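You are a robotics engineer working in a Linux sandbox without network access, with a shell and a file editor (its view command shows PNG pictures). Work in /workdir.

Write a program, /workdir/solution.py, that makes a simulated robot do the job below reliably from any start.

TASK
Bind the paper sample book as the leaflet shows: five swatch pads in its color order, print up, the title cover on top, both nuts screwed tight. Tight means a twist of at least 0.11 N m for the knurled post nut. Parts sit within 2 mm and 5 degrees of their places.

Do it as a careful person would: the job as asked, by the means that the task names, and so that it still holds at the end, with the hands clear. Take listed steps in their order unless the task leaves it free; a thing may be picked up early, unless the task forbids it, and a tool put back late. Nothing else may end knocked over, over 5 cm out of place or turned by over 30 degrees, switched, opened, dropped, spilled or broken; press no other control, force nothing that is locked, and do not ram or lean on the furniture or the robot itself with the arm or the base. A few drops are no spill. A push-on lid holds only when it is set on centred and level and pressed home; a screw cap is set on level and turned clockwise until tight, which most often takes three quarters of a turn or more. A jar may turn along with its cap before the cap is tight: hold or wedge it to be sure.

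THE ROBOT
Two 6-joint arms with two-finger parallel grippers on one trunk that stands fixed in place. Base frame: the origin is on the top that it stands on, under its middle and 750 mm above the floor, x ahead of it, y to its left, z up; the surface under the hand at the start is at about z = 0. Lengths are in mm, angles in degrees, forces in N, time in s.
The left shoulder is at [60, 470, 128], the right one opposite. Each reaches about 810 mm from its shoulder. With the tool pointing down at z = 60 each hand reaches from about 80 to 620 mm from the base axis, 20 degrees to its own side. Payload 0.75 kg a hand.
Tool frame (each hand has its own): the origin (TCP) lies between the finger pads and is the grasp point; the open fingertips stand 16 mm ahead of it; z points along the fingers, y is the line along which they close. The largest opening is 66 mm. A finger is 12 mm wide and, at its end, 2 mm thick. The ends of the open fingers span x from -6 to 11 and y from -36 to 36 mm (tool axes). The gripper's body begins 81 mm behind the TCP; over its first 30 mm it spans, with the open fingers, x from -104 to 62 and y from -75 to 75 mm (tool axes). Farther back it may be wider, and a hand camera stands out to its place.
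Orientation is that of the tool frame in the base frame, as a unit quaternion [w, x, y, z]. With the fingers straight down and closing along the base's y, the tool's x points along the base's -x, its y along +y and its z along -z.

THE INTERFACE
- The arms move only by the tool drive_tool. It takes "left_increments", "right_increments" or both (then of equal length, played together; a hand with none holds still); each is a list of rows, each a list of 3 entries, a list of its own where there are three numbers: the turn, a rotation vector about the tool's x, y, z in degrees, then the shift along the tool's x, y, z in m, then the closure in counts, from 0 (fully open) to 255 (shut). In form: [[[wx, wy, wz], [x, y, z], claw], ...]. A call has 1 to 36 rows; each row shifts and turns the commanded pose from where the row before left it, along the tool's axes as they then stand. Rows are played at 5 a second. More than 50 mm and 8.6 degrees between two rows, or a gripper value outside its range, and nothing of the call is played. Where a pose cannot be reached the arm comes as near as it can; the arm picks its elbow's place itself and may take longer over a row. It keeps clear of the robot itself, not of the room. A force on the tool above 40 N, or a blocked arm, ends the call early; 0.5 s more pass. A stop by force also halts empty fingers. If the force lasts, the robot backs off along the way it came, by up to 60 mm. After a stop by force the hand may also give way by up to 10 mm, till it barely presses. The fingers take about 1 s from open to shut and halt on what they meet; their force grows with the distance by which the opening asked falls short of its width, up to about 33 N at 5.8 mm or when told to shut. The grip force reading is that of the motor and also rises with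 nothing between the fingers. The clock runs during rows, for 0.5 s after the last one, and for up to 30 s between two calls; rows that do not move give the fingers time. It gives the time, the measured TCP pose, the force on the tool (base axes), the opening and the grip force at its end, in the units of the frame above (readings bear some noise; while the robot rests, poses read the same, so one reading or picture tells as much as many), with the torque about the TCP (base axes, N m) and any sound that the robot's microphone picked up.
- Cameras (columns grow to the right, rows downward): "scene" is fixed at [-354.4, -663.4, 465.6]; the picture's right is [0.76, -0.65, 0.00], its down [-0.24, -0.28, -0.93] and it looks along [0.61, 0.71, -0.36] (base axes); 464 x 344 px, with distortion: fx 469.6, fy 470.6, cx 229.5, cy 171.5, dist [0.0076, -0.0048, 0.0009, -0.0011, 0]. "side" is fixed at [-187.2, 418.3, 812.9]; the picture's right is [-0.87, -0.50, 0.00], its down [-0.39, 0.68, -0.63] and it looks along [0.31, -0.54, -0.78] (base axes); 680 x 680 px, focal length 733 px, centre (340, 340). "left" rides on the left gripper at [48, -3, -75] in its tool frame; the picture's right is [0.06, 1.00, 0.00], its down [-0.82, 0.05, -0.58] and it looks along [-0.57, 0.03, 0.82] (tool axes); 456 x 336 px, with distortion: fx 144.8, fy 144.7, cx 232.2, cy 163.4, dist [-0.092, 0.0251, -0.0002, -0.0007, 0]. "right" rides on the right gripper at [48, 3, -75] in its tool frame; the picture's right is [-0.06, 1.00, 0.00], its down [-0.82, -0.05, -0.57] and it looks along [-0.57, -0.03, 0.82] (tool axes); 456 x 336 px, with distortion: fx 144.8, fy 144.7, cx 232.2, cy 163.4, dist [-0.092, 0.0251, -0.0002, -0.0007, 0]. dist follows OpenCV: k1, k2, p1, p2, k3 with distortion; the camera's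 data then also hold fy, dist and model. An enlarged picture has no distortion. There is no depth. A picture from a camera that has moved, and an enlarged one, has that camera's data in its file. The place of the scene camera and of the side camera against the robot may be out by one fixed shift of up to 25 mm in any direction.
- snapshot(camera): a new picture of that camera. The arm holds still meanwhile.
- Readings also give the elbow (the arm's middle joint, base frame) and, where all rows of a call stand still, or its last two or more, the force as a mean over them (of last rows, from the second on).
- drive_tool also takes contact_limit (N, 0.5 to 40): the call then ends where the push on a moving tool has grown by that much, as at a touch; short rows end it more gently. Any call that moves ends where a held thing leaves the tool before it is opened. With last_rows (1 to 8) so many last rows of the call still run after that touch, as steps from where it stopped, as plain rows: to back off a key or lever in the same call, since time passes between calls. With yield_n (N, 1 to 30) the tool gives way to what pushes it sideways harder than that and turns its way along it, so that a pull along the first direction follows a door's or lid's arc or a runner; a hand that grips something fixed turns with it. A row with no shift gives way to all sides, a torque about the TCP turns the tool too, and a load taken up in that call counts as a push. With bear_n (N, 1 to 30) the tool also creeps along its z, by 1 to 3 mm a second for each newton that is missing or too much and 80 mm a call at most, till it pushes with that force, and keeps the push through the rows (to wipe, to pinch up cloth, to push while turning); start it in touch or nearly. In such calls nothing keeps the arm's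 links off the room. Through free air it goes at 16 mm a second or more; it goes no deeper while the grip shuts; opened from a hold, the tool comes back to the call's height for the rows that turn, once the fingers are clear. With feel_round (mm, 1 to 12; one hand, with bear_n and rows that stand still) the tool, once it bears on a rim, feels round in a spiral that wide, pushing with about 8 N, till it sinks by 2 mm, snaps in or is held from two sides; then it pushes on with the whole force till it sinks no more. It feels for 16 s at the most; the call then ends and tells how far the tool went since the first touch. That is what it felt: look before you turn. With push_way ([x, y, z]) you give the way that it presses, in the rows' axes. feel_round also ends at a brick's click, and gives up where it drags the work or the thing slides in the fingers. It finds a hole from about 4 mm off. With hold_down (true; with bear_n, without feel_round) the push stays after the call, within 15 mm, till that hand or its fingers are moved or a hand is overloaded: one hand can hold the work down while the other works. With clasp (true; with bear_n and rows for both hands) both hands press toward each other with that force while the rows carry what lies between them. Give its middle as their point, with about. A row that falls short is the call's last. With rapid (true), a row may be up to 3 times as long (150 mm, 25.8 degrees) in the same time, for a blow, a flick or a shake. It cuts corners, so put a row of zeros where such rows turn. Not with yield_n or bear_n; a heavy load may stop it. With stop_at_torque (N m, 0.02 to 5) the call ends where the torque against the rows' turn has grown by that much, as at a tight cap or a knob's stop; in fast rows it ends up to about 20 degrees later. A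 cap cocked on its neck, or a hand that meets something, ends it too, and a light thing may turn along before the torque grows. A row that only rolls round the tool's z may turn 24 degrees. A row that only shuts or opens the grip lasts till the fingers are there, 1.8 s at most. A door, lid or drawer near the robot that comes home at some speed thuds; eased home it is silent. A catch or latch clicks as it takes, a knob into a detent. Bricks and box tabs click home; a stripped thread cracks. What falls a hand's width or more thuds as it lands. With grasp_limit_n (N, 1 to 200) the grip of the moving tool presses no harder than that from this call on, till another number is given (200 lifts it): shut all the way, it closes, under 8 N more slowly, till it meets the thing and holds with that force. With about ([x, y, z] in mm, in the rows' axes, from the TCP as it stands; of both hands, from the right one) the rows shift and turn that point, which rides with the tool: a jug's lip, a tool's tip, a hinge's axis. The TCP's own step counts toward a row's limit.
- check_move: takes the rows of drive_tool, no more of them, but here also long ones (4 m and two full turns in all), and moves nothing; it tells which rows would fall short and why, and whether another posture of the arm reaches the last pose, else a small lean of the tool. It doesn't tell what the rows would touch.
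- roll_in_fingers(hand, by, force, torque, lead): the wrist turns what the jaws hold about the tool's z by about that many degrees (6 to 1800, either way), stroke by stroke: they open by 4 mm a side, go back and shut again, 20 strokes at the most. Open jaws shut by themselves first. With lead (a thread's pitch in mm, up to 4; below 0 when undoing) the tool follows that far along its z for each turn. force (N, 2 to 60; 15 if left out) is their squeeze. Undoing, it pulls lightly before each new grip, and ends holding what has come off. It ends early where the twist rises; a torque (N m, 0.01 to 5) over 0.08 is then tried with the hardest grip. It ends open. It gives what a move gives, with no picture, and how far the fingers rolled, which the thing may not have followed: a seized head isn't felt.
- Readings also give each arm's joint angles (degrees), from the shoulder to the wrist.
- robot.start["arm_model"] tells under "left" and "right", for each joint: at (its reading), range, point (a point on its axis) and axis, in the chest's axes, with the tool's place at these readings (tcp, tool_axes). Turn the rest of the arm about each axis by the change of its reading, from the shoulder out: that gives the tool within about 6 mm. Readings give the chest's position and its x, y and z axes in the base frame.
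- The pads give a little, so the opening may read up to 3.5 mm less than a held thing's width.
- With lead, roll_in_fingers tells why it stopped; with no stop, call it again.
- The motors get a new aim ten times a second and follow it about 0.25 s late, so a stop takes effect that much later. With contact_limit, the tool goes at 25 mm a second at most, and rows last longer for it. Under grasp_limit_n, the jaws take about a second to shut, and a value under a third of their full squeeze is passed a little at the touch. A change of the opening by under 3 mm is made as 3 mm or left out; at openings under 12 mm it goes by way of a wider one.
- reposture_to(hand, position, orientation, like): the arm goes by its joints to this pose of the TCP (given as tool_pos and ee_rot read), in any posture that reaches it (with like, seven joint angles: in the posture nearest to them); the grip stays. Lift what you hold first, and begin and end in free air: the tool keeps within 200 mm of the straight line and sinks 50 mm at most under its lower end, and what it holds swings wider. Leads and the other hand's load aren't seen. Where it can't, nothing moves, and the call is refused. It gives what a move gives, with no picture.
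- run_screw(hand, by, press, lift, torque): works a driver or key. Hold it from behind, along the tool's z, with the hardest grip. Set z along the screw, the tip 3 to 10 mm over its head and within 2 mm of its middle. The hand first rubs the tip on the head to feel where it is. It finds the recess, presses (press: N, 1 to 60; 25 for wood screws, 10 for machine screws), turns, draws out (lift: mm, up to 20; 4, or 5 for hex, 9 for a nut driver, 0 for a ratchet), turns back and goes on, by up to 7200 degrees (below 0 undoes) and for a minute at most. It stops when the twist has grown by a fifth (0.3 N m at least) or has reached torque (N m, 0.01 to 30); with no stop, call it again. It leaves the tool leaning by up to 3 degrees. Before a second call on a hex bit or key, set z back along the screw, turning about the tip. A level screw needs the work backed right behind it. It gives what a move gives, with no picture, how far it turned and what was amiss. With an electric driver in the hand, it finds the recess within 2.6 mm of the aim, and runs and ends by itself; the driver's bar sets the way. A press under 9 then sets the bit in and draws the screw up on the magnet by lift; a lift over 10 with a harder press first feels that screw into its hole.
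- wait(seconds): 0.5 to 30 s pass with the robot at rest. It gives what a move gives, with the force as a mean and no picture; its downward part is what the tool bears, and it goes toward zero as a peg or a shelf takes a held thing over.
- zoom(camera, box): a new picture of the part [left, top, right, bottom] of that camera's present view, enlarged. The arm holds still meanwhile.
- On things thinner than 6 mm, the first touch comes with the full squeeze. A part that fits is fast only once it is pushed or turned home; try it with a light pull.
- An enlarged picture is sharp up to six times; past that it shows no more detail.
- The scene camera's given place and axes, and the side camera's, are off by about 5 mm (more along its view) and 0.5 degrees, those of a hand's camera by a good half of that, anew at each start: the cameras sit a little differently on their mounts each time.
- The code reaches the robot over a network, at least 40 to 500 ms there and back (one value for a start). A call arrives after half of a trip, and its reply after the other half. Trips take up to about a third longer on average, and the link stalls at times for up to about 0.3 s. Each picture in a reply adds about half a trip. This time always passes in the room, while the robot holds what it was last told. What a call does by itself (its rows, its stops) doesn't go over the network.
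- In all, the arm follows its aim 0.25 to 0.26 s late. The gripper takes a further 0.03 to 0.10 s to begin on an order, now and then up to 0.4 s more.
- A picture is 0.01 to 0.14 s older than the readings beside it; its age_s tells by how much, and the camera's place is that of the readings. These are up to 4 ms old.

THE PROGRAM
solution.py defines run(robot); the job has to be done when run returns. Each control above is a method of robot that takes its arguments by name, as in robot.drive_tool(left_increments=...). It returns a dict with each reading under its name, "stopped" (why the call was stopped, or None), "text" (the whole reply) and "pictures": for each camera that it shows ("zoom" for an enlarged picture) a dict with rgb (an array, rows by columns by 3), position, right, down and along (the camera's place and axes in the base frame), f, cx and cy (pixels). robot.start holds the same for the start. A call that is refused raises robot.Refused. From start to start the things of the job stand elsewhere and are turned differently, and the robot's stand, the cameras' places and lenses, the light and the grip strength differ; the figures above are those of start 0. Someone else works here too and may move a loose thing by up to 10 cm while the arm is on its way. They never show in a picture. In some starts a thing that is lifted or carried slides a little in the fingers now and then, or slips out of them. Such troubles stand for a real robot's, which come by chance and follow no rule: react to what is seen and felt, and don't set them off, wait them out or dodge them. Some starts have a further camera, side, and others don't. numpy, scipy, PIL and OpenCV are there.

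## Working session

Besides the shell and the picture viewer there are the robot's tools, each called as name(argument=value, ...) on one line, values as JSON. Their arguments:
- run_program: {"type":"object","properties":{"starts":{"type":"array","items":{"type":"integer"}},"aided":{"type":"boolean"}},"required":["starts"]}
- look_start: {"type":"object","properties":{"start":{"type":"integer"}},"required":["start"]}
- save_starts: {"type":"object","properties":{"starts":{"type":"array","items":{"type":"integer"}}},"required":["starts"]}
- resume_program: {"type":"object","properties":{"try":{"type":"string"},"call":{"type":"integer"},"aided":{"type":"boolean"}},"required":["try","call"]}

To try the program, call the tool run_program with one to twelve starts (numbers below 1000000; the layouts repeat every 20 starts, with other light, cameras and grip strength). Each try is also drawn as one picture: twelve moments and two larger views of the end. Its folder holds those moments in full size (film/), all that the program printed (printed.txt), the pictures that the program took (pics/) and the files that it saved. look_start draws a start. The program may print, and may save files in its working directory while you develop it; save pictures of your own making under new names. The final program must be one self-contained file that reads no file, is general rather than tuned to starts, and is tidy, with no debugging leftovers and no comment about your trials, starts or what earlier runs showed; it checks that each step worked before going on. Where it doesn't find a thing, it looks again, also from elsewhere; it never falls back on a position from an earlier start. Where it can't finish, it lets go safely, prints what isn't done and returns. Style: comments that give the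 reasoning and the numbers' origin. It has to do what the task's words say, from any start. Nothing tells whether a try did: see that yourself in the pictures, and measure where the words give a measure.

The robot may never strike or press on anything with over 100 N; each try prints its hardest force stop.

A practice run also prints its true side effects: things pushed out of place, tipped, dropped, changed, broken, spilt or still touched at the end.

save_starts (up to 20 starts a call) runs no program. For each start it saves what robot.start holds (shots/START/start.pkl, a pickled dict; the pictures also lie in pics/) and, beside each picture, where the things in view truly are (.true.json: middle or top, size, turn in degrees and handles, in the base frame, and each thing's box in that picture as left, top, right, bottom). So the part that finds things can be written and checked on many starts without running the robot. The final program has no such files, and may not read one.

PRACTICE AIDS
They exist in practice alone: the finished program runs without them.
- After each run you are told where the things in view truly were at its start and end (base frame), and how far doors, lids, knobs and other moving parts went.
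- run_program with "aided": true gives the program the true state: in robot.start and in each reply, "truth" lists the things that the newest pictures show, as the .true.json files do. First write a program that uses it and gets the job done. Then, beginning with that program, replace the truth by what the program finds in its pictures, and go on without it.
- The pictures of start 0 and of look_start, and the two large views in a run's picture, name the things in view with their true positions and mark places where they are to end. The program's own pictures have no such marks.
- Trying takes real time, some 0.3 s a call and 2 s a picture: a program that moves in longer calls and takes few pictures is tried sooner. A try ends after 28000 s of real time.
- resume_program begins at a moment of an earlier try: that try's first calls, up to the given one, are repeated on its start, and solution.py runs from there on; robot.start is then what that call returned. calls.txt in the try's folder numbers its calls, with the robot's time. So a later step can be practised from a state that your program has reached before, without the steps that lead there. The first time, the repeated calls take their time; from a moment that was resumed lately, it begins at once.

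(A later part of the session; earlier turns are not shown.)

View /workdir/v/m_side0.jpg

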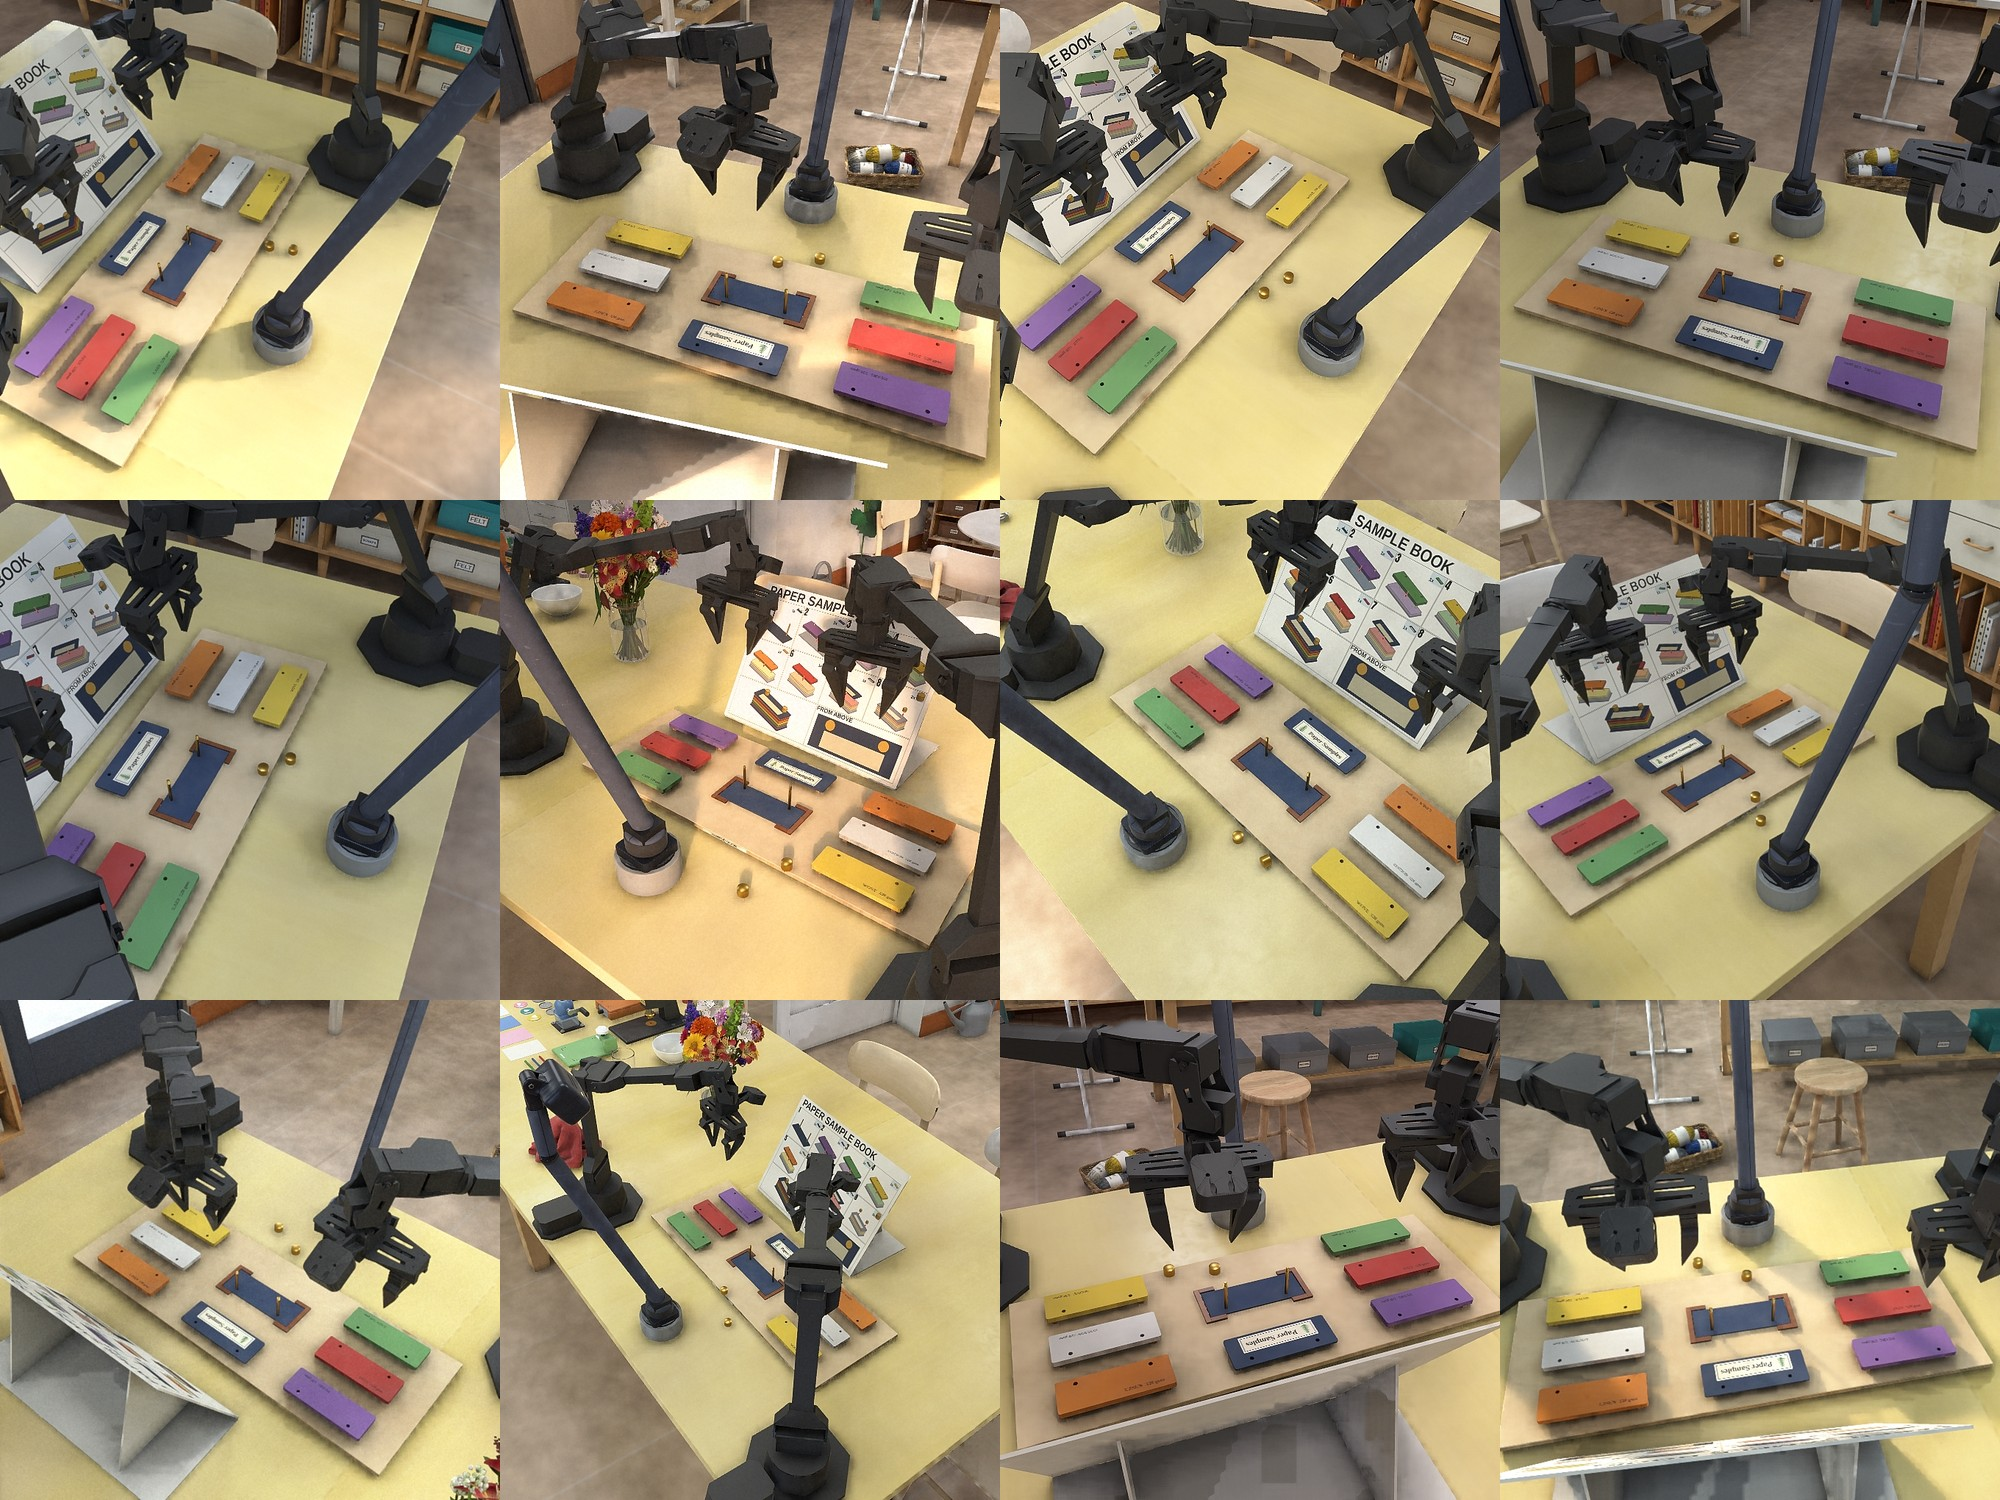

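View /workdir/v/m_scene0.jpg

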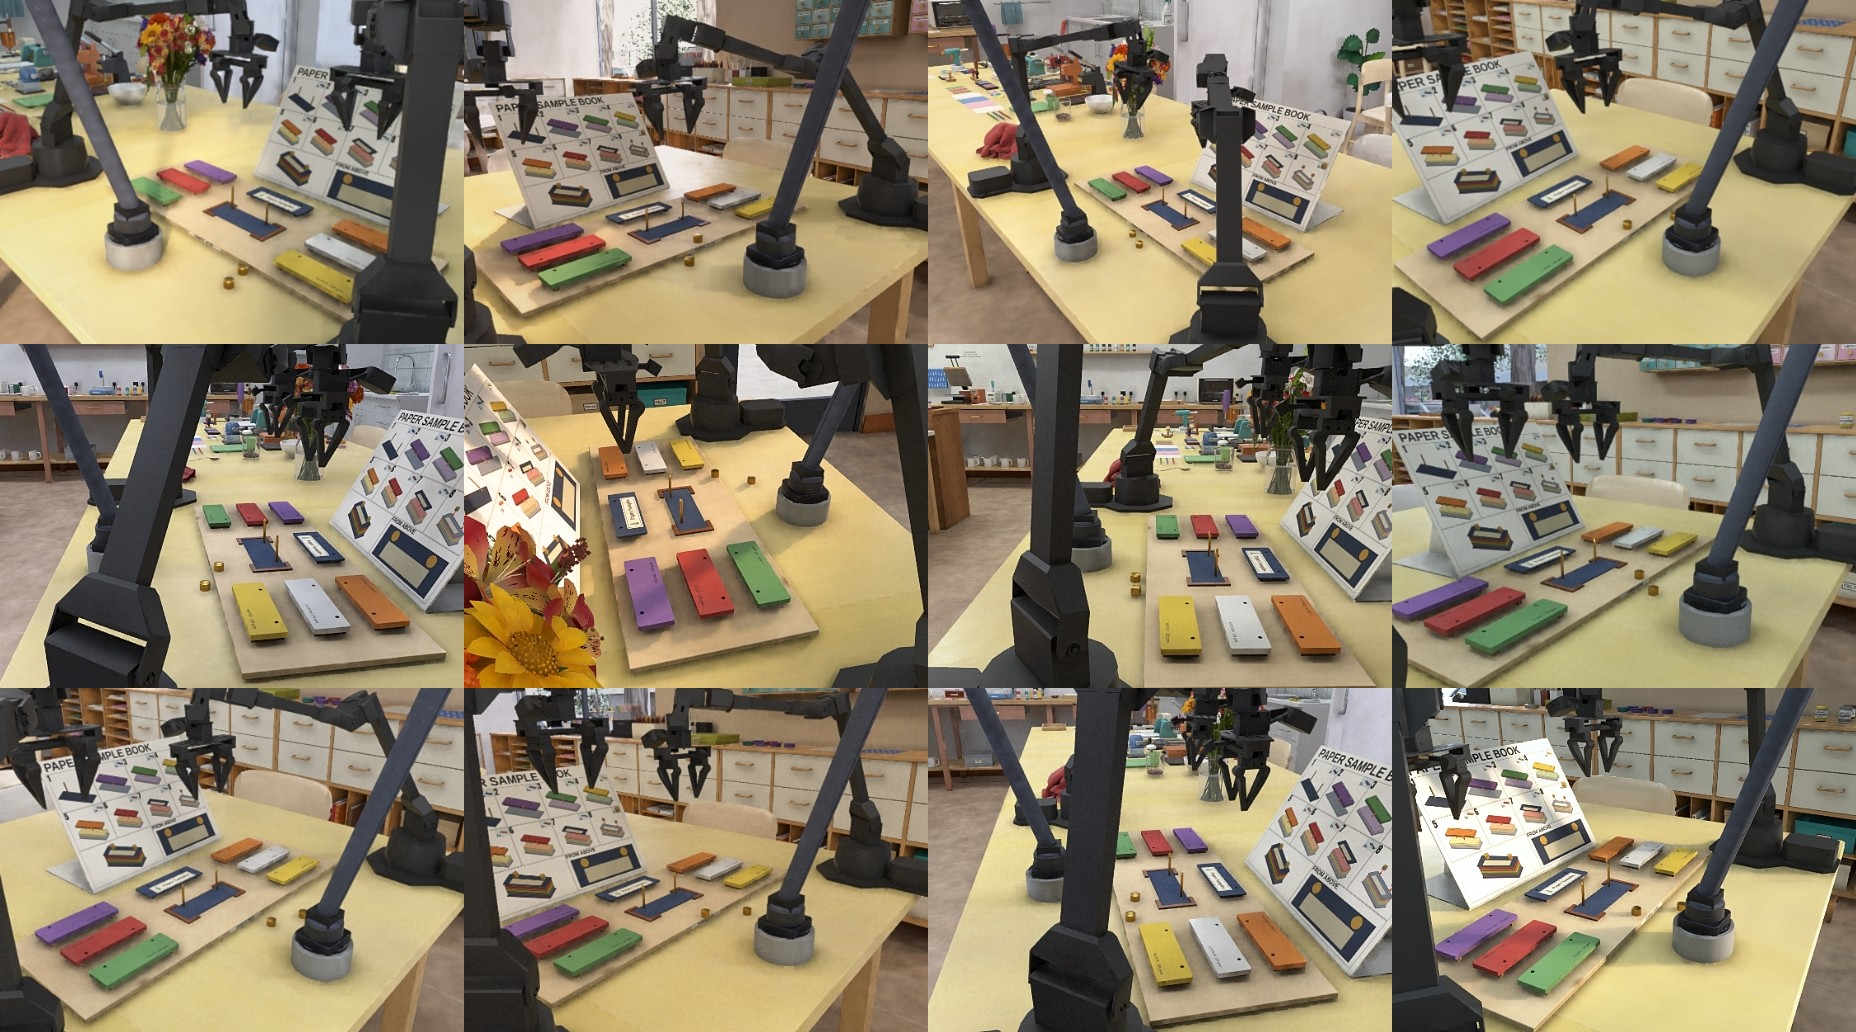

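```bash
cd /workdir; cat > solution.py <<'E'
import numpy as np, pickle
from scipy.spatial.transform import Rotation as Rot
def R_of(q): return Rot.from_quat([q[1],q[2],q[3],q[0]]).as_matrix()
def show(r,h):
    R=R_of(r[h+'_ee_rot'])
    print(r['clock'],h,r[h+'_tool_pos'],np.round(Rot.from_matrix(R@DOWN.T).as_rotvec(degrees=True),2),r[h+'_wrist_force'],r[h+'_moment'],r[h+'_gripper_width'],r[h+'_joint angles'],r['stopped'])
DOWN=np.diag([-1.,1,-1])
def rows(p0,R0,p1,R1,claw,step=40):
    rv=Rot.from_matrix(R0.T@R1).as_rotvec()
    n=int(max(1,np.ceil(np.linalg.norm(p1-p0)/step),np.ceil(np.degrees(np.linalg.norm(rv))/8)))
    out=[];R=R0
    for i in range(n):
        out.append([list(np.degrees(rv/n)),list(R.T@(p1-p0)/n/1000),claw])
        R=R@Rot.from_rotvec(rv/n).as_matrix()
    return out
def run(robot):
    r=robot.start
    print([a for a in dir(robot) if not a.startswith('_')])
    cmd={h:(np.array(r[h+'_tool_pos']),R_of(r[h+'_ee_rot'])) for h in('left','right')}
    def go(h,p,R,claw=0,**k):
        p=np.array(p,float)
        r=robot.drive_tool(**{h+'_increments':rows(*cmd[h],p,R,claw)},**k)
        cmd[h]=(p,R)
        print('cmd',p); show(r,h); return r
    r=go('left',[300,400,220],DOWN); print(r['text']); print(list(r), list(r['pictures']))
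    r=go('right',[300,-400,220],DOWN)
    for i in range(3):
        r=go('right',[300,-400,220],DOWN)
    r=robot.snapshot(camera='side'); print(r['text'])
    r=robot.zoom(camera='side',box=[290,90,600,400]); print(r['text']); print({k:v for k,v in r['pictures']['zoom'].items() if k!='rgb'}, r['pictures']['zoom']['rgb'].shape)
    r=robot.zoom(camera='side',box=[280,340,440,470])
    r=robot.zoom(camera='side',box=[300,470,420,560])
    r=robot.zoom(camera='scene',box=[180,120,260,240])
    r=robot.zoom(camera='scene',box=[140,200,340,320])
    r=go('right',[250,-40,160],DOWN)
    r=robot.zoom(camera='right',box=[120,0,344,168]); print(r['text']);print({k:v for k,v in r['pictures']['zoom'].items() if k!='rgb'}, r['pictures']['zoom']['rgb'].shape)
    r=go('right',[225,-40,100],DOWN)
    r=robot.zoom(camera='right',box=[120,0,344,168])
    r=robot.zoom(camera='right',box=[0,0,456,336]);print({k:v for k,v in r['pictures']['zoom'].items() if k!='rgb'}, r['pictures']['zoom']['rgb'].shape)
    r=go('right',[150,-164,60],DOWN)
    r=robot.zoom(camera='right',box=[190,60,270,140])
    r=robot.check_move(right_increments=[[[0,0,90],[0,0,0],0]]);print(r)
    r=robot.check_move(right_increments=[[[0,0,-170],[0,0,0],0]]);print(r)
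E
```

```text
(no output)
```

run_program(starts=[5], aided=true)

```text
start 5: the program ran to its end; ended at 22 s after 20 calls; force stops 0; side effects: none; picture: runs/002_start5/film.png
truly, at the start (base frame, mm): purple swatch pad middle [322.0, 190.0, 24.0], turned -87.0 degrees; green swatch pad middle [152.0, 181.0, 24.0], turned -87.0 degrees; yellow swatch pad middle [178.0, -269.0, 24.0], turned -87.0 degrees; orange swatch pad middle [348.0, -259.0, 24.0], turned 93.0 degrees; red swatch pad middle [237.0, 186.0, 24.0], turned 93.0 degrees; title cover middle [335.0, -34.0, 21.0], turned -87.0 degrees; knurled post nut middle [58.0, -139.0, 7.0], turned 139.0 degrees; knurled post nut middle [133.0, -164.0, 19.0], turned -37.0 degrees; white swatch pad middle [263.0, -264.0, 24.0], turned -87.0 degrees; leaflet middle [518.0, 11.0, 133.0], turned -90.0 degrees; sample book board middle [250.0, -39.0, 10.0], turned -87.0 degrees; back cover middle [225.0, -40.0, 38.0], turned -87.0 degrees
truly, at the end (base frame, mm): purple swatch pad middle [322.0, 190.0, 24.0], turned -87.0 degrees; green swatch pad middle [152.0, 181.0, 24.0], turned -87.0 degrees; yellow swatch pad middle [178.0, -269.0, 24.0], turned -87.0 degrees; orange swatch pad middle [348.0, -259.0, 24.0], turned 93.0 degrees; red swatch pad middle [237.0, 186.0, 24.0], turned 93.0 degrees; title cover middle [335.0, -34.0, 21.0], turned -87.0 degrees; knurled post nut middle [58.0, -139.0, 7.0], turned 139.0 degrees; knurled post nut middle [133.0, -164.0, 19.0], turned -37.0 degrees; white swatch pad middle [263.0, -264.0, 24.0], turned -87.0 degrees; back cover middle [225.0, -40.0, 38.0], turned -87.0 degrees; sample book board middle [250.0, -39.0, 10.0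], turned -87.0 degrees; tied bouquet middle [513.0, 622.0, 221.0], turned -90.0 degrees; glass jar middle [497.0, 615.0, 79.0], turned -90.0 degrees; leaflet middle [518.0, 11.0, 133.0], turned -90.0 degrees
 'centre': [513.0, 622.0, 221.0], 'size': [383.0, 288.0, 432.0], 'yaw': -90.0, 'tilt': 0, 'foot_top_z': [5.0, 437.0]}, {'name': 'glass jar', 'centre': [497.0, 615.0, 79.0], 'size': [97.0, 95.0, 158.0], 'yaw': -90.0, 'tilt': 0, 'foot_top_z': [0.0, 158.0]}, {'name': 'leaflet', 'centre': [518.0, 11.0, 133.0], 'size': [420.0, 193.0, 265.0], 'yaw': -90.0, 'tilt': 0, 'foot_top_z': [0.0, 265.0]}], 'pictures': {}}
{'stopped': None, 'text': 'every row is in reach', 'every row is in reach': '', 'truth': [{'name': 'purple swatch pad', 'centre': [322.0, 190.0, 24.0], 'size': [146.0, 50.0, 8.0], 'yaw': -87.0, 'tilt': 0, 'foot_top_z': [20.0, 28.0]}, {'name': 'green swatch pad', 'centre': [152.0, 181.0, 24.0], 'size': [146.0, 50.0, 8.0], 'yaw': -87.0, 'tilt': 0, 'foot_top_z': [20.0, 28.0]}, {'name': 'yellow swatch pad', 'centre': [178.0, -269.0, 24.0], 'size': [146.0, 50.0, 8.0], 'yaw': -87.0, 'tilt': 0, 'foot_top_z': [20.0, 28.0]}, {'name': 'orange swatch pad', 'centre': [348.0, -259.0, 24.0], 'size': [146.0, 50.0, 8.0], 'yaw': 93.0, 'tilt': 0, 'foot_top_z': [20.0, 28.0]}, {'name': 'red swatch pad', 'centre': [237.0, 186.0, 24.0], 'size': [146.0, 50.0, 8.0], 'yaw': 93.0, 'tilt': 0, 'foot_top_z': [20.0, 28.0]}, {'name': 'title cover', 'centre': [335.0, -34.0, 21.0], 'size': [150.0, 54.0, 3.0], 'yaw': -87.0, 'tilt': 0, 'foot_top_z': [20.0, 23.0]}, {'name': 'knurled post nut', 'centre': [58.0, -139.0, 7.0], 'size': [18.0, 18.0, 14.0], 'yaw': 139.0, 'tilt': 0, 'foot_top_z': [0.0, 14.0]}, {'name': 'knurled post nut', 'centre': [133.0, -164.0, 19.0], 'size': [18.0, 18.0, 14.0], 'yaw':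 -37.0, 'tilt': 0, 'foot_top_z': [12.0, 26.0]}, {'name': 'white swatch pad', 'centre': [263.0, -264.0, 24.0], 'size': [146.0, 50.0, 8.0], 'yaw': -87.0, 'tilt': 0, 'foot_top_z': [20.0, 28.0]}, {'name': 'back cover', 'centre': [225.0, -40.0, 38.0], 'size': [150.0, 54.0, 54.0], 'yaw': -87.0, 'tilt': 0, 'foot_top_z': [12.0, 65.0]}, {'name': 'sample book board', 'centre': [250.0, -39.0, 10.0], 'size': [700.0, 260.0, 20.0], 'yaw': -87.0, 'tilt': 0, 'foot_top_z': [0.0, 20.0]}, {'name': 'tied bouquet', 'centre': [513.0, 622.0, 221.0], 'size': [383.0, 288.0, 432.0], 'yaw': -90.0, 'tilt': 0, 'foot_top_z': [5.0, 437.0]}, {'name': 'glass jar', 'centre': [497.0, 615.0, 79.0], 'size': [97.0, 95.0, 158.0], 'yaw': -90.0, 'tilt': 0, 'foot_top_z': [0.0, 158.0]}, {'name': 'leaflet', 'centre': [518.0, 11.0, 133.0], 'size': [420.0, 193.0, 265.0], 'yaw': -90.0, 'tilt': 0, 'foot_top_z': [0.0, 265.0]}], 'pictures': {}}
```

```bash
cd /workdir; cut -c1-420 runs/002_start5/printed.txt; ls runs/002_start5 runs/002_start5/pics runs/002_start5/film; cat runs/002_start5/calls.txt | cut -c1-200
```

```text
['Refused', 'start']
cmd [300. 400. 220.]
2.4 left [300.5, 398.2, 219.1] [-0.23  0.69  0.  ] [4.4, -0.4, 2.4] [0.11, 0.13, 0.05] 66.0 [16.3, -20.0, 0.0, 112.1, 0.4, 88.5, 16.2] None
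clock: 2.4
left_tool_pos: [300.5, 398.2, 219.1]
left_ee_rot: [-0.006, 0.0, 1.0, -0.002]
left_wrist_force: [4.4, -0.4, 2.4]
left_moment: [0.11, 0.13, 0.05]
left_gripper_width: 66.0
left_grip_force: 0.1
left_joint angles: [16.3, -20.0, 0.0, 112.1, 0.4, 88.5, 16.2]
left_elbow: [15.1, 482.8, 429.9]
right_tool_pos: [316.9, -158.3, 221.4]
right_ee_rot: [-0.003, -0.001, 1.0, -0.004]
right_wrist_force: [-1.0, -1.5, -1.4]
right_moment: [0.08, -0.04, 0.03]
right_gripper_width: 66.0
right_grip_force: 0.0
right_joint angles: [50.5, 9.0, 0.0, 79.9, 0.0, 91.7, 50.4]
right_elbow: [126.9, -388.2, 414.8]
left joints allow a turn about the tool's z of: [190.0, -160.0]
chest position: [-0.0, -0.2, 128.2]
chest axes: [[1.0, 0.0, 0.0], [0.0, 1.0, 0.0], [0.0, 0.0, 1.0]]
['stopped', 'text', 'clock', 'left_tool_pos', 'left_ee_rot', 'left_wrist_force', 'left_moment', 'left_gripper_width', 'left_grip_force', 'left_joint angles', 'left_elbow', 'right_tool_pos', 'right_ee_rot', 'right_wrist_force', 'right_moment', 'right_gripper_width', 'right_grip_force', 'right_joint angles', 'right_elbow', "left joints allow a turn about the tool's z of", 'chest position', 'chest axes', 'truth', 'pictu
cmd [ 300. -400.  220.]
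4.8 right [301.0, -398.9, 216.4] [0.34 0.34 0.  ] [5.7, 1.9, 1.8] [-0.02, -0.11, -0.05] 66.0 [16.1, -20.1, 0.0, 112.8, 0.4, 87.7, 16.1] None
cmd [ 300. -400.  220.]
5.9 right [301.1, -399.7, 216.7] [0.34 0.34 0.  ] [5.8, 1.4, 2.1] [0.01, -0.14, 0.0] 66.0 [15.9, -20.2, 0.0, 112.8, 0.4, 87.7, 15.9] None
cmd [ 300. -400.  220.]
7.1 right [301.1, -399.7, 216.7] [0.34 0.34 0.  ] [6.8, 2.3, 1.4] [-0.01, -0.14, -0.04] 66.0 [15.9, -20.2, 0.0, 112.8, 0.4, 87.7, 15.9] None
cmd [ 300. -400.  220.]
8.2 right [301.1, -399.7, 216.7] [0.34 0.34 0.  ] [5.8, 1.3, 1.5] [-0.04, -0.14, -0.01] 66.0 [15.9, -20.2, 0.0, 112.8, 0.4, 87.7, 15.9] None
taken
2.19 times; it has an f, cx and cy of its own
{'position': array([-388.9, -520.6,  670.9]), 'right': array([ 0.6358, -0.7718,  0.    ]), 'down': array([-0.4382, -0.361 , -0.8232]), 'along': array([ 0.6354,  0.5235, -0.5677]), 'f': 1704.8, 'cx': 109.7, 'cy': 548.4, 'age_s': 0.047} (680, 680, 3)
cmd [250. -40. 160.]
15.1 right [249.8, -44.8, 163.1] [ 0.11 -0.23  0.  ] [-3.1, -8.5, -1.6] [0.17, -0.02, 0.04] 66.0 [66.1, 21.6, 0.0, 72.6, -0.2, 85.6, 66.0] None
1.83 times; it has an f, cx and cy of its own
{'position': array([202. , -40.4, 237.1]), 'right': array([0.0584, 0.9983, 0.0025]), 'down': array([ 0.8123, -0.0489,  0.5811]), 'along': array([ 0.5803, -0.0319, -0.8139]), 'f': 264.4, 'cx': 227.6, 'cy': 324.9, 'age_s': 0.02} (334, 456, 3)
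cmd [225. -40. 100.]
17.0 right [226.0, -39.5, 107.4] [ 0.34 -0.46  0.  ] [0.3, 0.3, 2.6] [-0.11, 0.15, 0.03] 66.0 [69.0, 22.4, 0.0, 82.2, -0.3, 74.9, 69.0] None
{'position': array([178.2, -37.3, 179.5]), 'right': array([0.0581, 0.9983, 0.0064]), 'down': array([ 0.8112, -0.051 ,  0.5826]), 'along': array([ 0.5819, -0.0287, -0.8128]), 'f': 131.8, 'cx': 230.5, 'cy': 162.0, 'age_s': 0.035} (334, 456, 3)
cmd [ 150. -164.   60.]
20.0 right [149.0, -164.4, 55.7] [-1.15 -0.11  0.  ] [2.2, 5.7, -1.2] [-0.14, 0.06, -0.01] 66.0 [74.0, 2.9, 0.0, 121.5, -0.5, 56.8, 74.2] None
{'stopped': None, 'text': 'every row is in reach', 'every row is in reach': '', 'truth': [{'name': 'purple swatch pad', 'centre': [322.0, 190.0, 24.0], 'size': [146.0, 50.0, 8.0], 'yaw': -87.0, 'tilt': 0, 'foot_top_z': [20.0, 28.0]}, {'name': 'green swatch pad', 'centre': [152.0, 181.0, 24.0], 'size': [146.0, 50.0, 8.0], 'yaw': -87.0, 'tilt': 0, 'foot_top_z': [20.0, 28.0]}, {'name': 'yellow swatch pad', 'centre': [17
{'stopped': None, 'text': 'every row is in reach', 'every row is in reach': '', 'truth': [{'name': 'purple swatch pad', 'centre': [322.0, 190.0, 24.0], 'size': [146.0, 50.0, 8.0], 'yaw': -87.0, 'tilt': 0, 'foot_top_z': [20.0, 28.0]}, {'name': 'green swatch pad', 'centre': [152.0, 181.0, 24.0], 'size': [146.0, 50.0, 8.0], 'yaw': -87.0, 'tilt': 0, 'foot_top_z': [20.0, 28.0]}, {'name': 'yellow swatch pad', 'centre': [17
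runs/002_start5:
calls.txt
film
film.png
pics
printed.txt
solution.py

runs/002_start5/film:
00_0s.png
01_0s.png
02_6s.png
03_6s.png
04_6s.png
05_11s.png
06_11s.png
07_17s.png
08_17s.png
09_17s.png
10_22s.png
11_22s.png

runs/002_start5/pics:
000_left.json
000_left.png
000_right.json
000_right.png
000_scene.json
000_scene.png
000_side.json
000_side.png
007_side.json
007_side.png
008_zoom.json
008_zoom.png
009_zoom.json
009_zoom.png
010_zoom.json
010_zoom.png
011_zoom.json
011_zoom.png
013_zoom.json
013_zoom.png
015_zoom.json
015_zoom.png
018_zoom.json
018_zoom.png
019_zoom.json
019_zoom.png
021_zoom.json
021_zoom.png
1 2.4 s drive_tool
2 4.8 s drive_tool
3 5.9 s drive_tool
4 7.1 s drive_tool
5 8.2 s drive_tool
6 8.7 s snapshot
7 9.3 s zoom
8 9.9 s zoom
9 10.6 s zoom
10 11.2 s zoom
11 11.9 s zoom
12 15.1 s drive_tool
13 15.5 s zoom
14 17.0 s drive_tool
15 17.4 s zoom
16 18.1 s zoom
17 20.0 s drive_tool
18 20.4 s zoom
19 21.1 s check_move
20 21.5 s check_move
```

```bash
cd /workdir; cat > mont.py <<'E'
import sys
from PIL import Image, ImageDraw
def mont(files,out,n=3,w=None):
    ims=[Image.open(f).convert('RGB') for f in files]
    if w: ims=[i.resize((w,int(i.height*w/i.width)),Image.LANCZOS) for i in ims]
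    W=max(i.width for i in ims);H=max(i.height for i in ims)
    M=Image.new('RGB',(W*min(n,len(ims)),H*((len(ims)+n-1)//n)))
    for k,(i,f) in enumerate(zip(ims,files)):
        ImageDraw.Draw(i).text((3,3),f.split('/')[-1],fill=(255,0,255))
        M.paste(i,(W*(k%n),H*(k//n)))
    M.save(out,quality=92)
if __name__=='__main__':
    mont(sys.argv[4:],sys.argv[1],int(sys.argv[2]),int(sys.argv[3]) or None)
E
P=runs/002_start5/pics; python3 mont.py v/a.jpg 3 0 $P/008_zoom.png $P/009_zoom.png $P/010_zoom.png;  python3 mont.py v/b.jpg 3 0 $P/011_zoom.png $P/013_zoom.png $P/015_zoom.png $P/018_zoom.png $P/019_zoom.png $P/021_zoom.png
```

```text
(no output)
```

View /workdir/v/a.jpg

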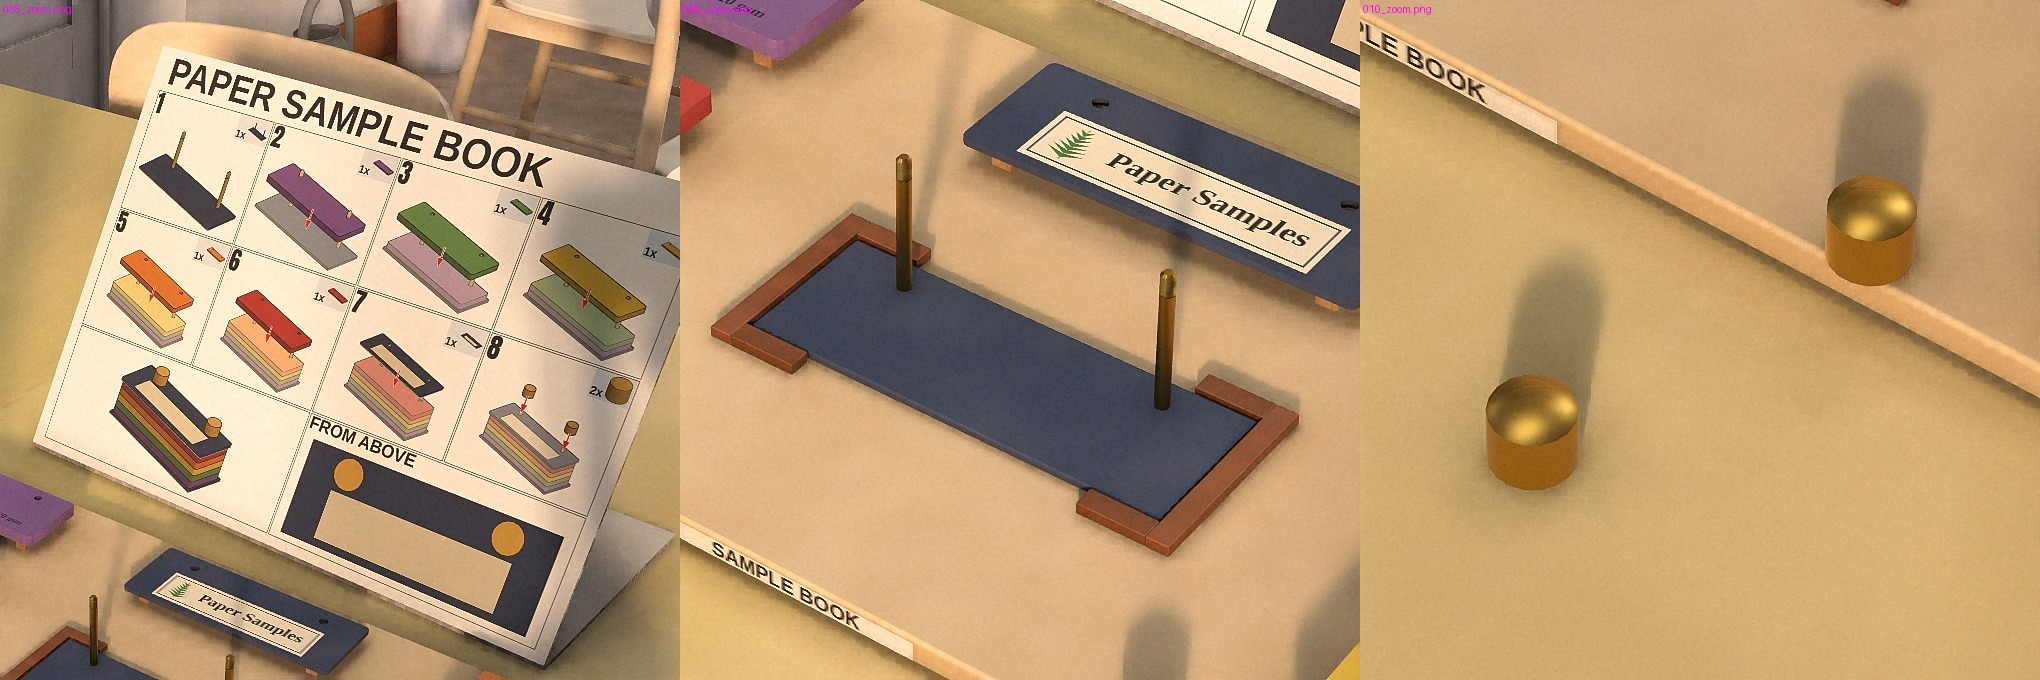

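View /workdir/v/b.jpg

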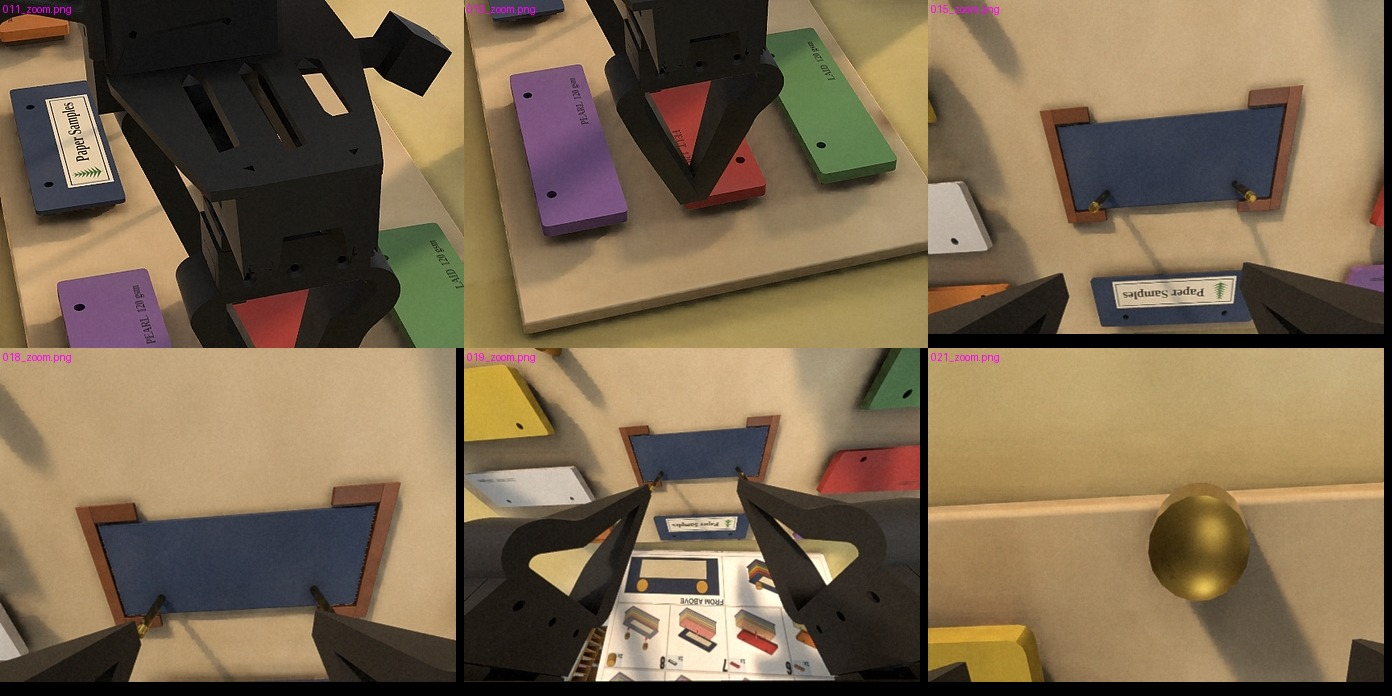

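```bash
cd /workdir; python3 - <<'E'
import json,glob
for s in (6,12,16):
    for t in json.load(open(f'shots/{s}/pics/000_side.true.json'))['things']:
        if 'nut' in t['name']: print(s,t)
import collections
c=collections.Counter()
for s in range(20):
    for t in json.load(open(f'shots/{s}/pics/000_side.true.json'))['things']:
        if 'nut' in t['name']: c[t['tilt']]+=1
print(c)
E
cat > explib.py <<'E'
import numpy as np, pickle
from scipy.spatial.transform import Rotation as Rot
def R_of(q): return Rot.from_quat([q[1],q[2],q[3],q[0]]).as_matrix()
def down(psi,tilt=0):
    c,s=np.cos(np.radians(psi)),np.sin(np.radians(psi))
    return np.array([[c,s,0],[s,-c,0],[0,0,-1.]]).T@Rot.from_euler('y',tilt,degrees=True).as_matrix()
def rows(p0,R0,p1,R1,claw,step=40):
    rv=Rot.from_matrix(R0.T@R1).as_rotvec()
    n=int(max(1,np.ceil(np.linalg.norm(p1-p0)/step),np.ceil(np.degrees(np.linalg.norm(rv))/8)))
    out=[];R=R0
    for i in range(n):
        out.append([list(np.degrees(rv/n)),list(R.T@(p1-p0)/n/1000),claw])
        R=R@Rot.from_rotvec(rv/n).as_matrix()
    return out
class X:
    def __init__(s,robot):
        s.robot=robot; r=robot.start; s.r=r
        s.cmd={h:(np.array(r[h+'_tool_pos']),R_of(r[h+'_ee_rot'])) for h in('left','right')}
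        s.log=[]; s.claw={'left':0,'right':0}
    def rec(s,kind,r,**k):
        s.log.append(dict(kind=kind,cmd=dict(s.cmd),r={a:b for a,b in r.items() if a not in('truth',)},**k))
        if 'pictures' in r and r['pictures']: pass
        return r
    def go(s,h,p,R,claw=None,step=40,still=0,say=True,**k):
        p=np.array(p,float)
        if claw is not None: s.claw[h]=claw
        rr=rows(*s.cmd[h],p,R,s.claw[h],step)+[[[0,0,0],[0,0,0],s.claw[h]]]*still
        r=s.robot.drive_tool(**{h+'_increments':rr},**k)
        s.cmd[h]=(p,R); s.r=r
        if say: print(r['clock'],h,'cmd',np.round(p,1),'err',np.round(np.array(r[h+'_tool_pos'])-p,1),np.round(Rot.from_matrix(R_of(r[h+'_ee_rot'])@R.T).as_rotvec(degrees=True),1),'F',r[h+'_wrist_force'],r[h+'_gripper_width'],r[h+'_joint angles'],r['stopped'])
        return s.rec('go',r,hand=h)
    def zoom(s,cam,box,**k): return s.rec('zoom',s.robot.zoom(camera=cam,box=[int(b) for b in box]),cam=cam,box=box,**k)
    def snap(s,cam,**k): return s.rec('snap',s.robot.snapshot(camera=cam),cam=cam,**k)
    def save(s): pickle.dump(dict(start=s.robot.start,log=s.log),open('log.pkl','wb'))
E
cat explib.py > solution.py; cat >> solution.py <<'E'
def run(robot):
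    x=X(robot)
    x.go('left',[300,330,220],down(180))
    x.go('right',[300,-400,220],down(180))
    # geometry from the side camera
    pic=robot.start['pictures']['side']
    def px(P):
        d=np.array(P)-pic['position']; return np.array([d@pic['right'],d@pic['down']])/(d@pic['along'])*pic['f']+[pic['cx'],pic['cy']]
    for P,w in (([275,10,25],80),([385,16,21],80),([228,-219,24],80),([155,-41,9],40)):
        u=px(P); x.zoom('side',[u[0]-w,u[1]-w,u[0]+w,u[1]+w])
    # hand camera straight down on things
    for P in ([275,10,15],[385,16,23],[313,-214,28]):
        R=down(273,0); 
        p=np.array(P)+[0,0,75]
        x.go('right',p+[0,0,40],R); x.go('right',p,R)
        x.snap('right'); x.zoom('right',[130,0,330,150]); x.zoom('right',[190,20,280,86])
    x.go('right',[275,-60,160],down(180))
    x.go('right',[200,-41,70],down(180)); x.zoom('right',[190,20,280,86])
    x.go('right',[200,-41,110],down(180))
    x.go('right',[275,10,110],down(273))
    # arm response in small steps, with pictures
    p0=np.array([275,10,110.]);R=down(273)
    for ax in range(3):
        for d in (2,4,6,8,12,16,12,8,6,4,2,0,-2,-4,-8,-12,-8,-4,0):
            p=p0.copy();p[ax]+=d
            x.go('right',p,R,still=2); x.zoom('right',[130,0,330,150])
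    for d in (1,2,3,4,3,2,1,0,-1,-2,-1,0):
        x.go('right',p0,down(273+d),still=2); x.zoom('right',[130,0,330,150])
    x.save()
E
```

```text
6 {'name': 'knurled post nut', 'centre': [109.0, -140.0, 9.0], 'size': [18.0, 18.0, 14.0], 'yaw': -102.0, 'tilt': 89, 'foot_top_z': [-2.0, 20.0], 'box': [353, 482, 370, 501]}
6 {'name': 'knurled post nut', 'centre': [103.0, -80.0, 7.0], 'size': [18.0, 18.0, 14.0], 'yaw': -18.0, 'tilt': 0, 'foot_top_z': [0.0, 14.0], 'box': [316, 449, 331, 468]}
12 {'name': 'knurled post nut', 'centre': [171.0, 22.0, 19.0], 'size': [18.0, 18.0, 14.0], 'yaw': -84.0, 'tilt': 0, 'foot_top_z': [12.0, 26.0], 'box': [352, 359, 367, 376]}
12 {'name': 'knurled post nut', 'centre': [155.0, -41.0, 9.0], 'size': [18.0, 18.0, 14.0], 'yaw': 92.0, 'tilt': 87, 'foot_top_z': [-3.0, 21.0], 'box': [304, 355, 318, 371]}
16 {'name': 'knurled post nut', 'centre': [86.0, -61.0, 7.0], 'size': [18.0, 18.0, 14.0], 'yaw': -136.0, 'tilt': 0, 'foot_top_z': [0.0, 14.0], 'box': [401, 375, 411, 387]}
16 {'name': 'knurled post nut', 'centre': [112.0, -157.0, 9.0], 'size': [18.0, 18.0, 14.0], 'yaw': 100.0, 'tilt': 87, 'foot_top_z': [-3.0, 21.0], 'box': [413, 335, 423, 345]}
Counter({0: 37, 87: 2, 89: 1})
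```

run_program(starts=[12])

```text
start 12: the program ran to its end; ended at 116 s after 164 calls; force stops 0; side effects: none; picture: runs/003_start12/film.png
truly, at the start (base frame, mm): purple swatch pad middle [372.0, 240.0, 24.0], turned -87.0 degrees; green swatch pad middle [202.0, 231.0, 24.0], turned -87.0 degrees; yellow swatch pad middle [228.0, -219.0, 24.0], turned -87.0 degrees; orange swatch pad middle [398.0, -209.0, 24.0], turned 93.0 degrees; red swatch pad middle [287.0, 236.0, 24.0], turned 93.0 degrees; title cover middle [385.0, 16.0, 21.0], turned -87.0 degrees; knurled post nut middle [171.0, 22.0, 19.0], turned -84.0 degrees; knurled post nut middle [155.0, -41.0, 9.0], turned 92.0 degrees; back cover middle [275.0, 10.0, 38.0], turned -87.0 degrees; sample book board middle [300.0, 11.0, 10.0], turned -87.0 degrees; white swatch pad middle [313.0, -214.0, 24.0], turned -87.0 degrees; leaflet middle [577.0, 38.0, 133.0], turned -83.0 degrees
truly, at the end (base frame, mm): purple swatch pad middle [372.0, 240.0, 24.0], turned -87.0 degrees; green swatch pad middle [202.0, 231.0, 24.0], turned -87.0 degrees; yellow swatch pad middle [228.0, -219.0, 24.0], turned -87.0 degrees; orange swatch pad middle [398.0, -209.0, 24.0], turned 93.0 degrees; red swatch pad middle [287.0, 236.0, 24.0], turned 93.0 degrees; title cover middle [385.0, 16.0, 21.0], turned -87.0 degrees; knurled post nut middle [171.0, 22.0, 19.0], turned -84.0 degrees; knurled post nut middle [155.0, -41.0, 9.0], turned 92.0 degrees; back cover middle [275.0, 10.0, 38.0], turned -87.0 degrees; sample book board middle [300.0, 11.0, 10.0], turned -87.0 degrees; white swatch pad middle [313.0, -214.0, 24.0], turned -87.0 degrees; leaflet middle [577.0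, 38.0, 133.0], turned -83.0 degrees; tied bouquet middle [563.0, 672.0, 221.0], turned -90.0 degrees; glass jar middle [547.0, 665.0, 79.0], turned -90.0 degrees
ne
93.6 right cmd [275.  10. 102.] err [-23.9  -1.2  -1.2] [ 0.9 -0.7  0.1] F [0.7, 2.0, 3.7] 65.9 [68.4, 33.4, 0.0, 65.2, -0.4, 80.2, -24.7] None
94.9 right cmd [275.  10.  98.] err [-23.9  -1.2  -1.8] [ 0.9 -0.7  0.1] F [0.0, 1.8, 2.9] 65.9 [68.4, 33.6, 0.0, 65.8, -0.4, 79.5, -24.7] None
96.3 right cmd [275.  10. 102.] err [-24.   -1.3  -6. ] [ 0.8 -0.8  0.1] F [1.3, 0.5, 0.3] 65.9 [68.4, 33.6, 0.0, 65.8, -0.4, 79.5, -24.7] None
97.6 right cmd [275.  10. 106.] err [-25.1  -4.   -9.9] [ 0.3 -0.4  0.1] F [-2.2, -7.0, -2.9] 65.9 [68.4, 33.6, 0.0, 65.8, -0.4, 80.3, -24.7] None
98.9 right cmd [275.  10. 110.] err [-25.1  -4.3 -11.9] [-0.2 -0.3  0.1] F [-2.0, -6.3, -2.8] 65.9 [68.4, 33.6, 0.0, 65.4, -0.4, 80.9, -24.7] None
100.2 right cmd [275.  10. 110.] err [-25.   -4.3 -11.9] [-0.1 -0.4 -0.1] F [-1.2, -5.2, -2.1] 65.9 [68.4, 33.6, 0.0, 65.4, -0.4, 80.9, -25.5] None
102.0 right cmd [275.  10. 110.] err [-24.9  -4.3 -11.9] [-0.1 -0.4 -0.2] F [-2.2, -5.7, -2.3] 65.9 [68.4, 33.6, 0.0, 65.4, -0.4, 80.9, -26.3] None
103.3 right cmd [275.  10. 110.] err [-24.7  -4.3 -11.8] [-0.1 -0.4 -0.3] F [-2.6, -7.7, -3.9] 65.9 [68.4, 33.6, 0.0, 65.4, -0.5, 80.9, -27.3] None
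104.7 right cmd [275.  10. 110.] err [-24.7  -4.3 -11.7] [-0.  -0.6 -0.7] F [-3.5, -7.8, -2.8] 65.9 [68.4, 33.6, 0.0, 65.4, -0.5, 80.9, -28.0] None
106.0 right cmd [275.  10. 110.] err [-24.6  -4.   -8.9] [-0.1 -0.5  0.1] F [-4.0, -9.5, -2.8] 65.9 [68.4, 33.6, 0.0, 64.8, -0.5, 81.5, -27.6] None
107.3 right cmd [275.  10. 110.] err [-24.6  -4.   -8.9] [-0.1 -0.5  0.1] F [-1.0, -2.1, 1.3] 65.9 [68.4, 33.6, 0.0, 64.8, -0.5, 81.5, -26.7] None
108.7 right cmd [275.  10. 110.] err [-24.2  -3.4  -6.7] [ 0.  -0.6  0.3] F [-3.8, -10.3, -1.4] 65.9 [68.4, 33.6, 0.0, 64.4, -0.5, 81.8, -25.8] None
110.0 right cmd [275.  10. 110.] err [-24.2  -3.4  -6.7] [ 0.  -0.6  0.4] F [-1.6, -4.2, 0.4] 65.9 [68.4, 33.6, 0.0, 64.4, -0.5, 81.8, -25.0] None
111.3 right cmd [275.  10. 110.] err [-24.2  -3.4  -6.7] [ 0.  -0.6  0.1] F [-0.5, -4.3, 0.1] 65.9 [68.4, 33.6, 0.0, 64.4, -0.5, 81.8, -23.6] None
112.7 right cmd [275.  10. 110.] err [-24.2  -3.4  -6.7] [ 0.1 -0.6  0.1] F [-0.1, -2.8, 0.9] 65.9 [68.4, 33.6, 0.0, 64.4, -0.5, 81.8, -22.8] None
114.0 right cmd [275.  10. 110.] err [-24.2  -3.3  -6.7] [ 0.  -0.6 -0.1] F [-1.3, -3.2, 0.4] 65.9 [68.4, 33.6, 0.0, 64.4, -0.5, 81.8, -23.5] None
115.3 right cmd [275.  10. 110.] err [-24.2  -3.3  -6.7] [ 0.  -0.6 -0.3] F [-1.4, -4.6, 0.1] 65.9 [68.4, 33.6, 0.0, 64.4, -0.5, 81.8, -24.2] None
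```

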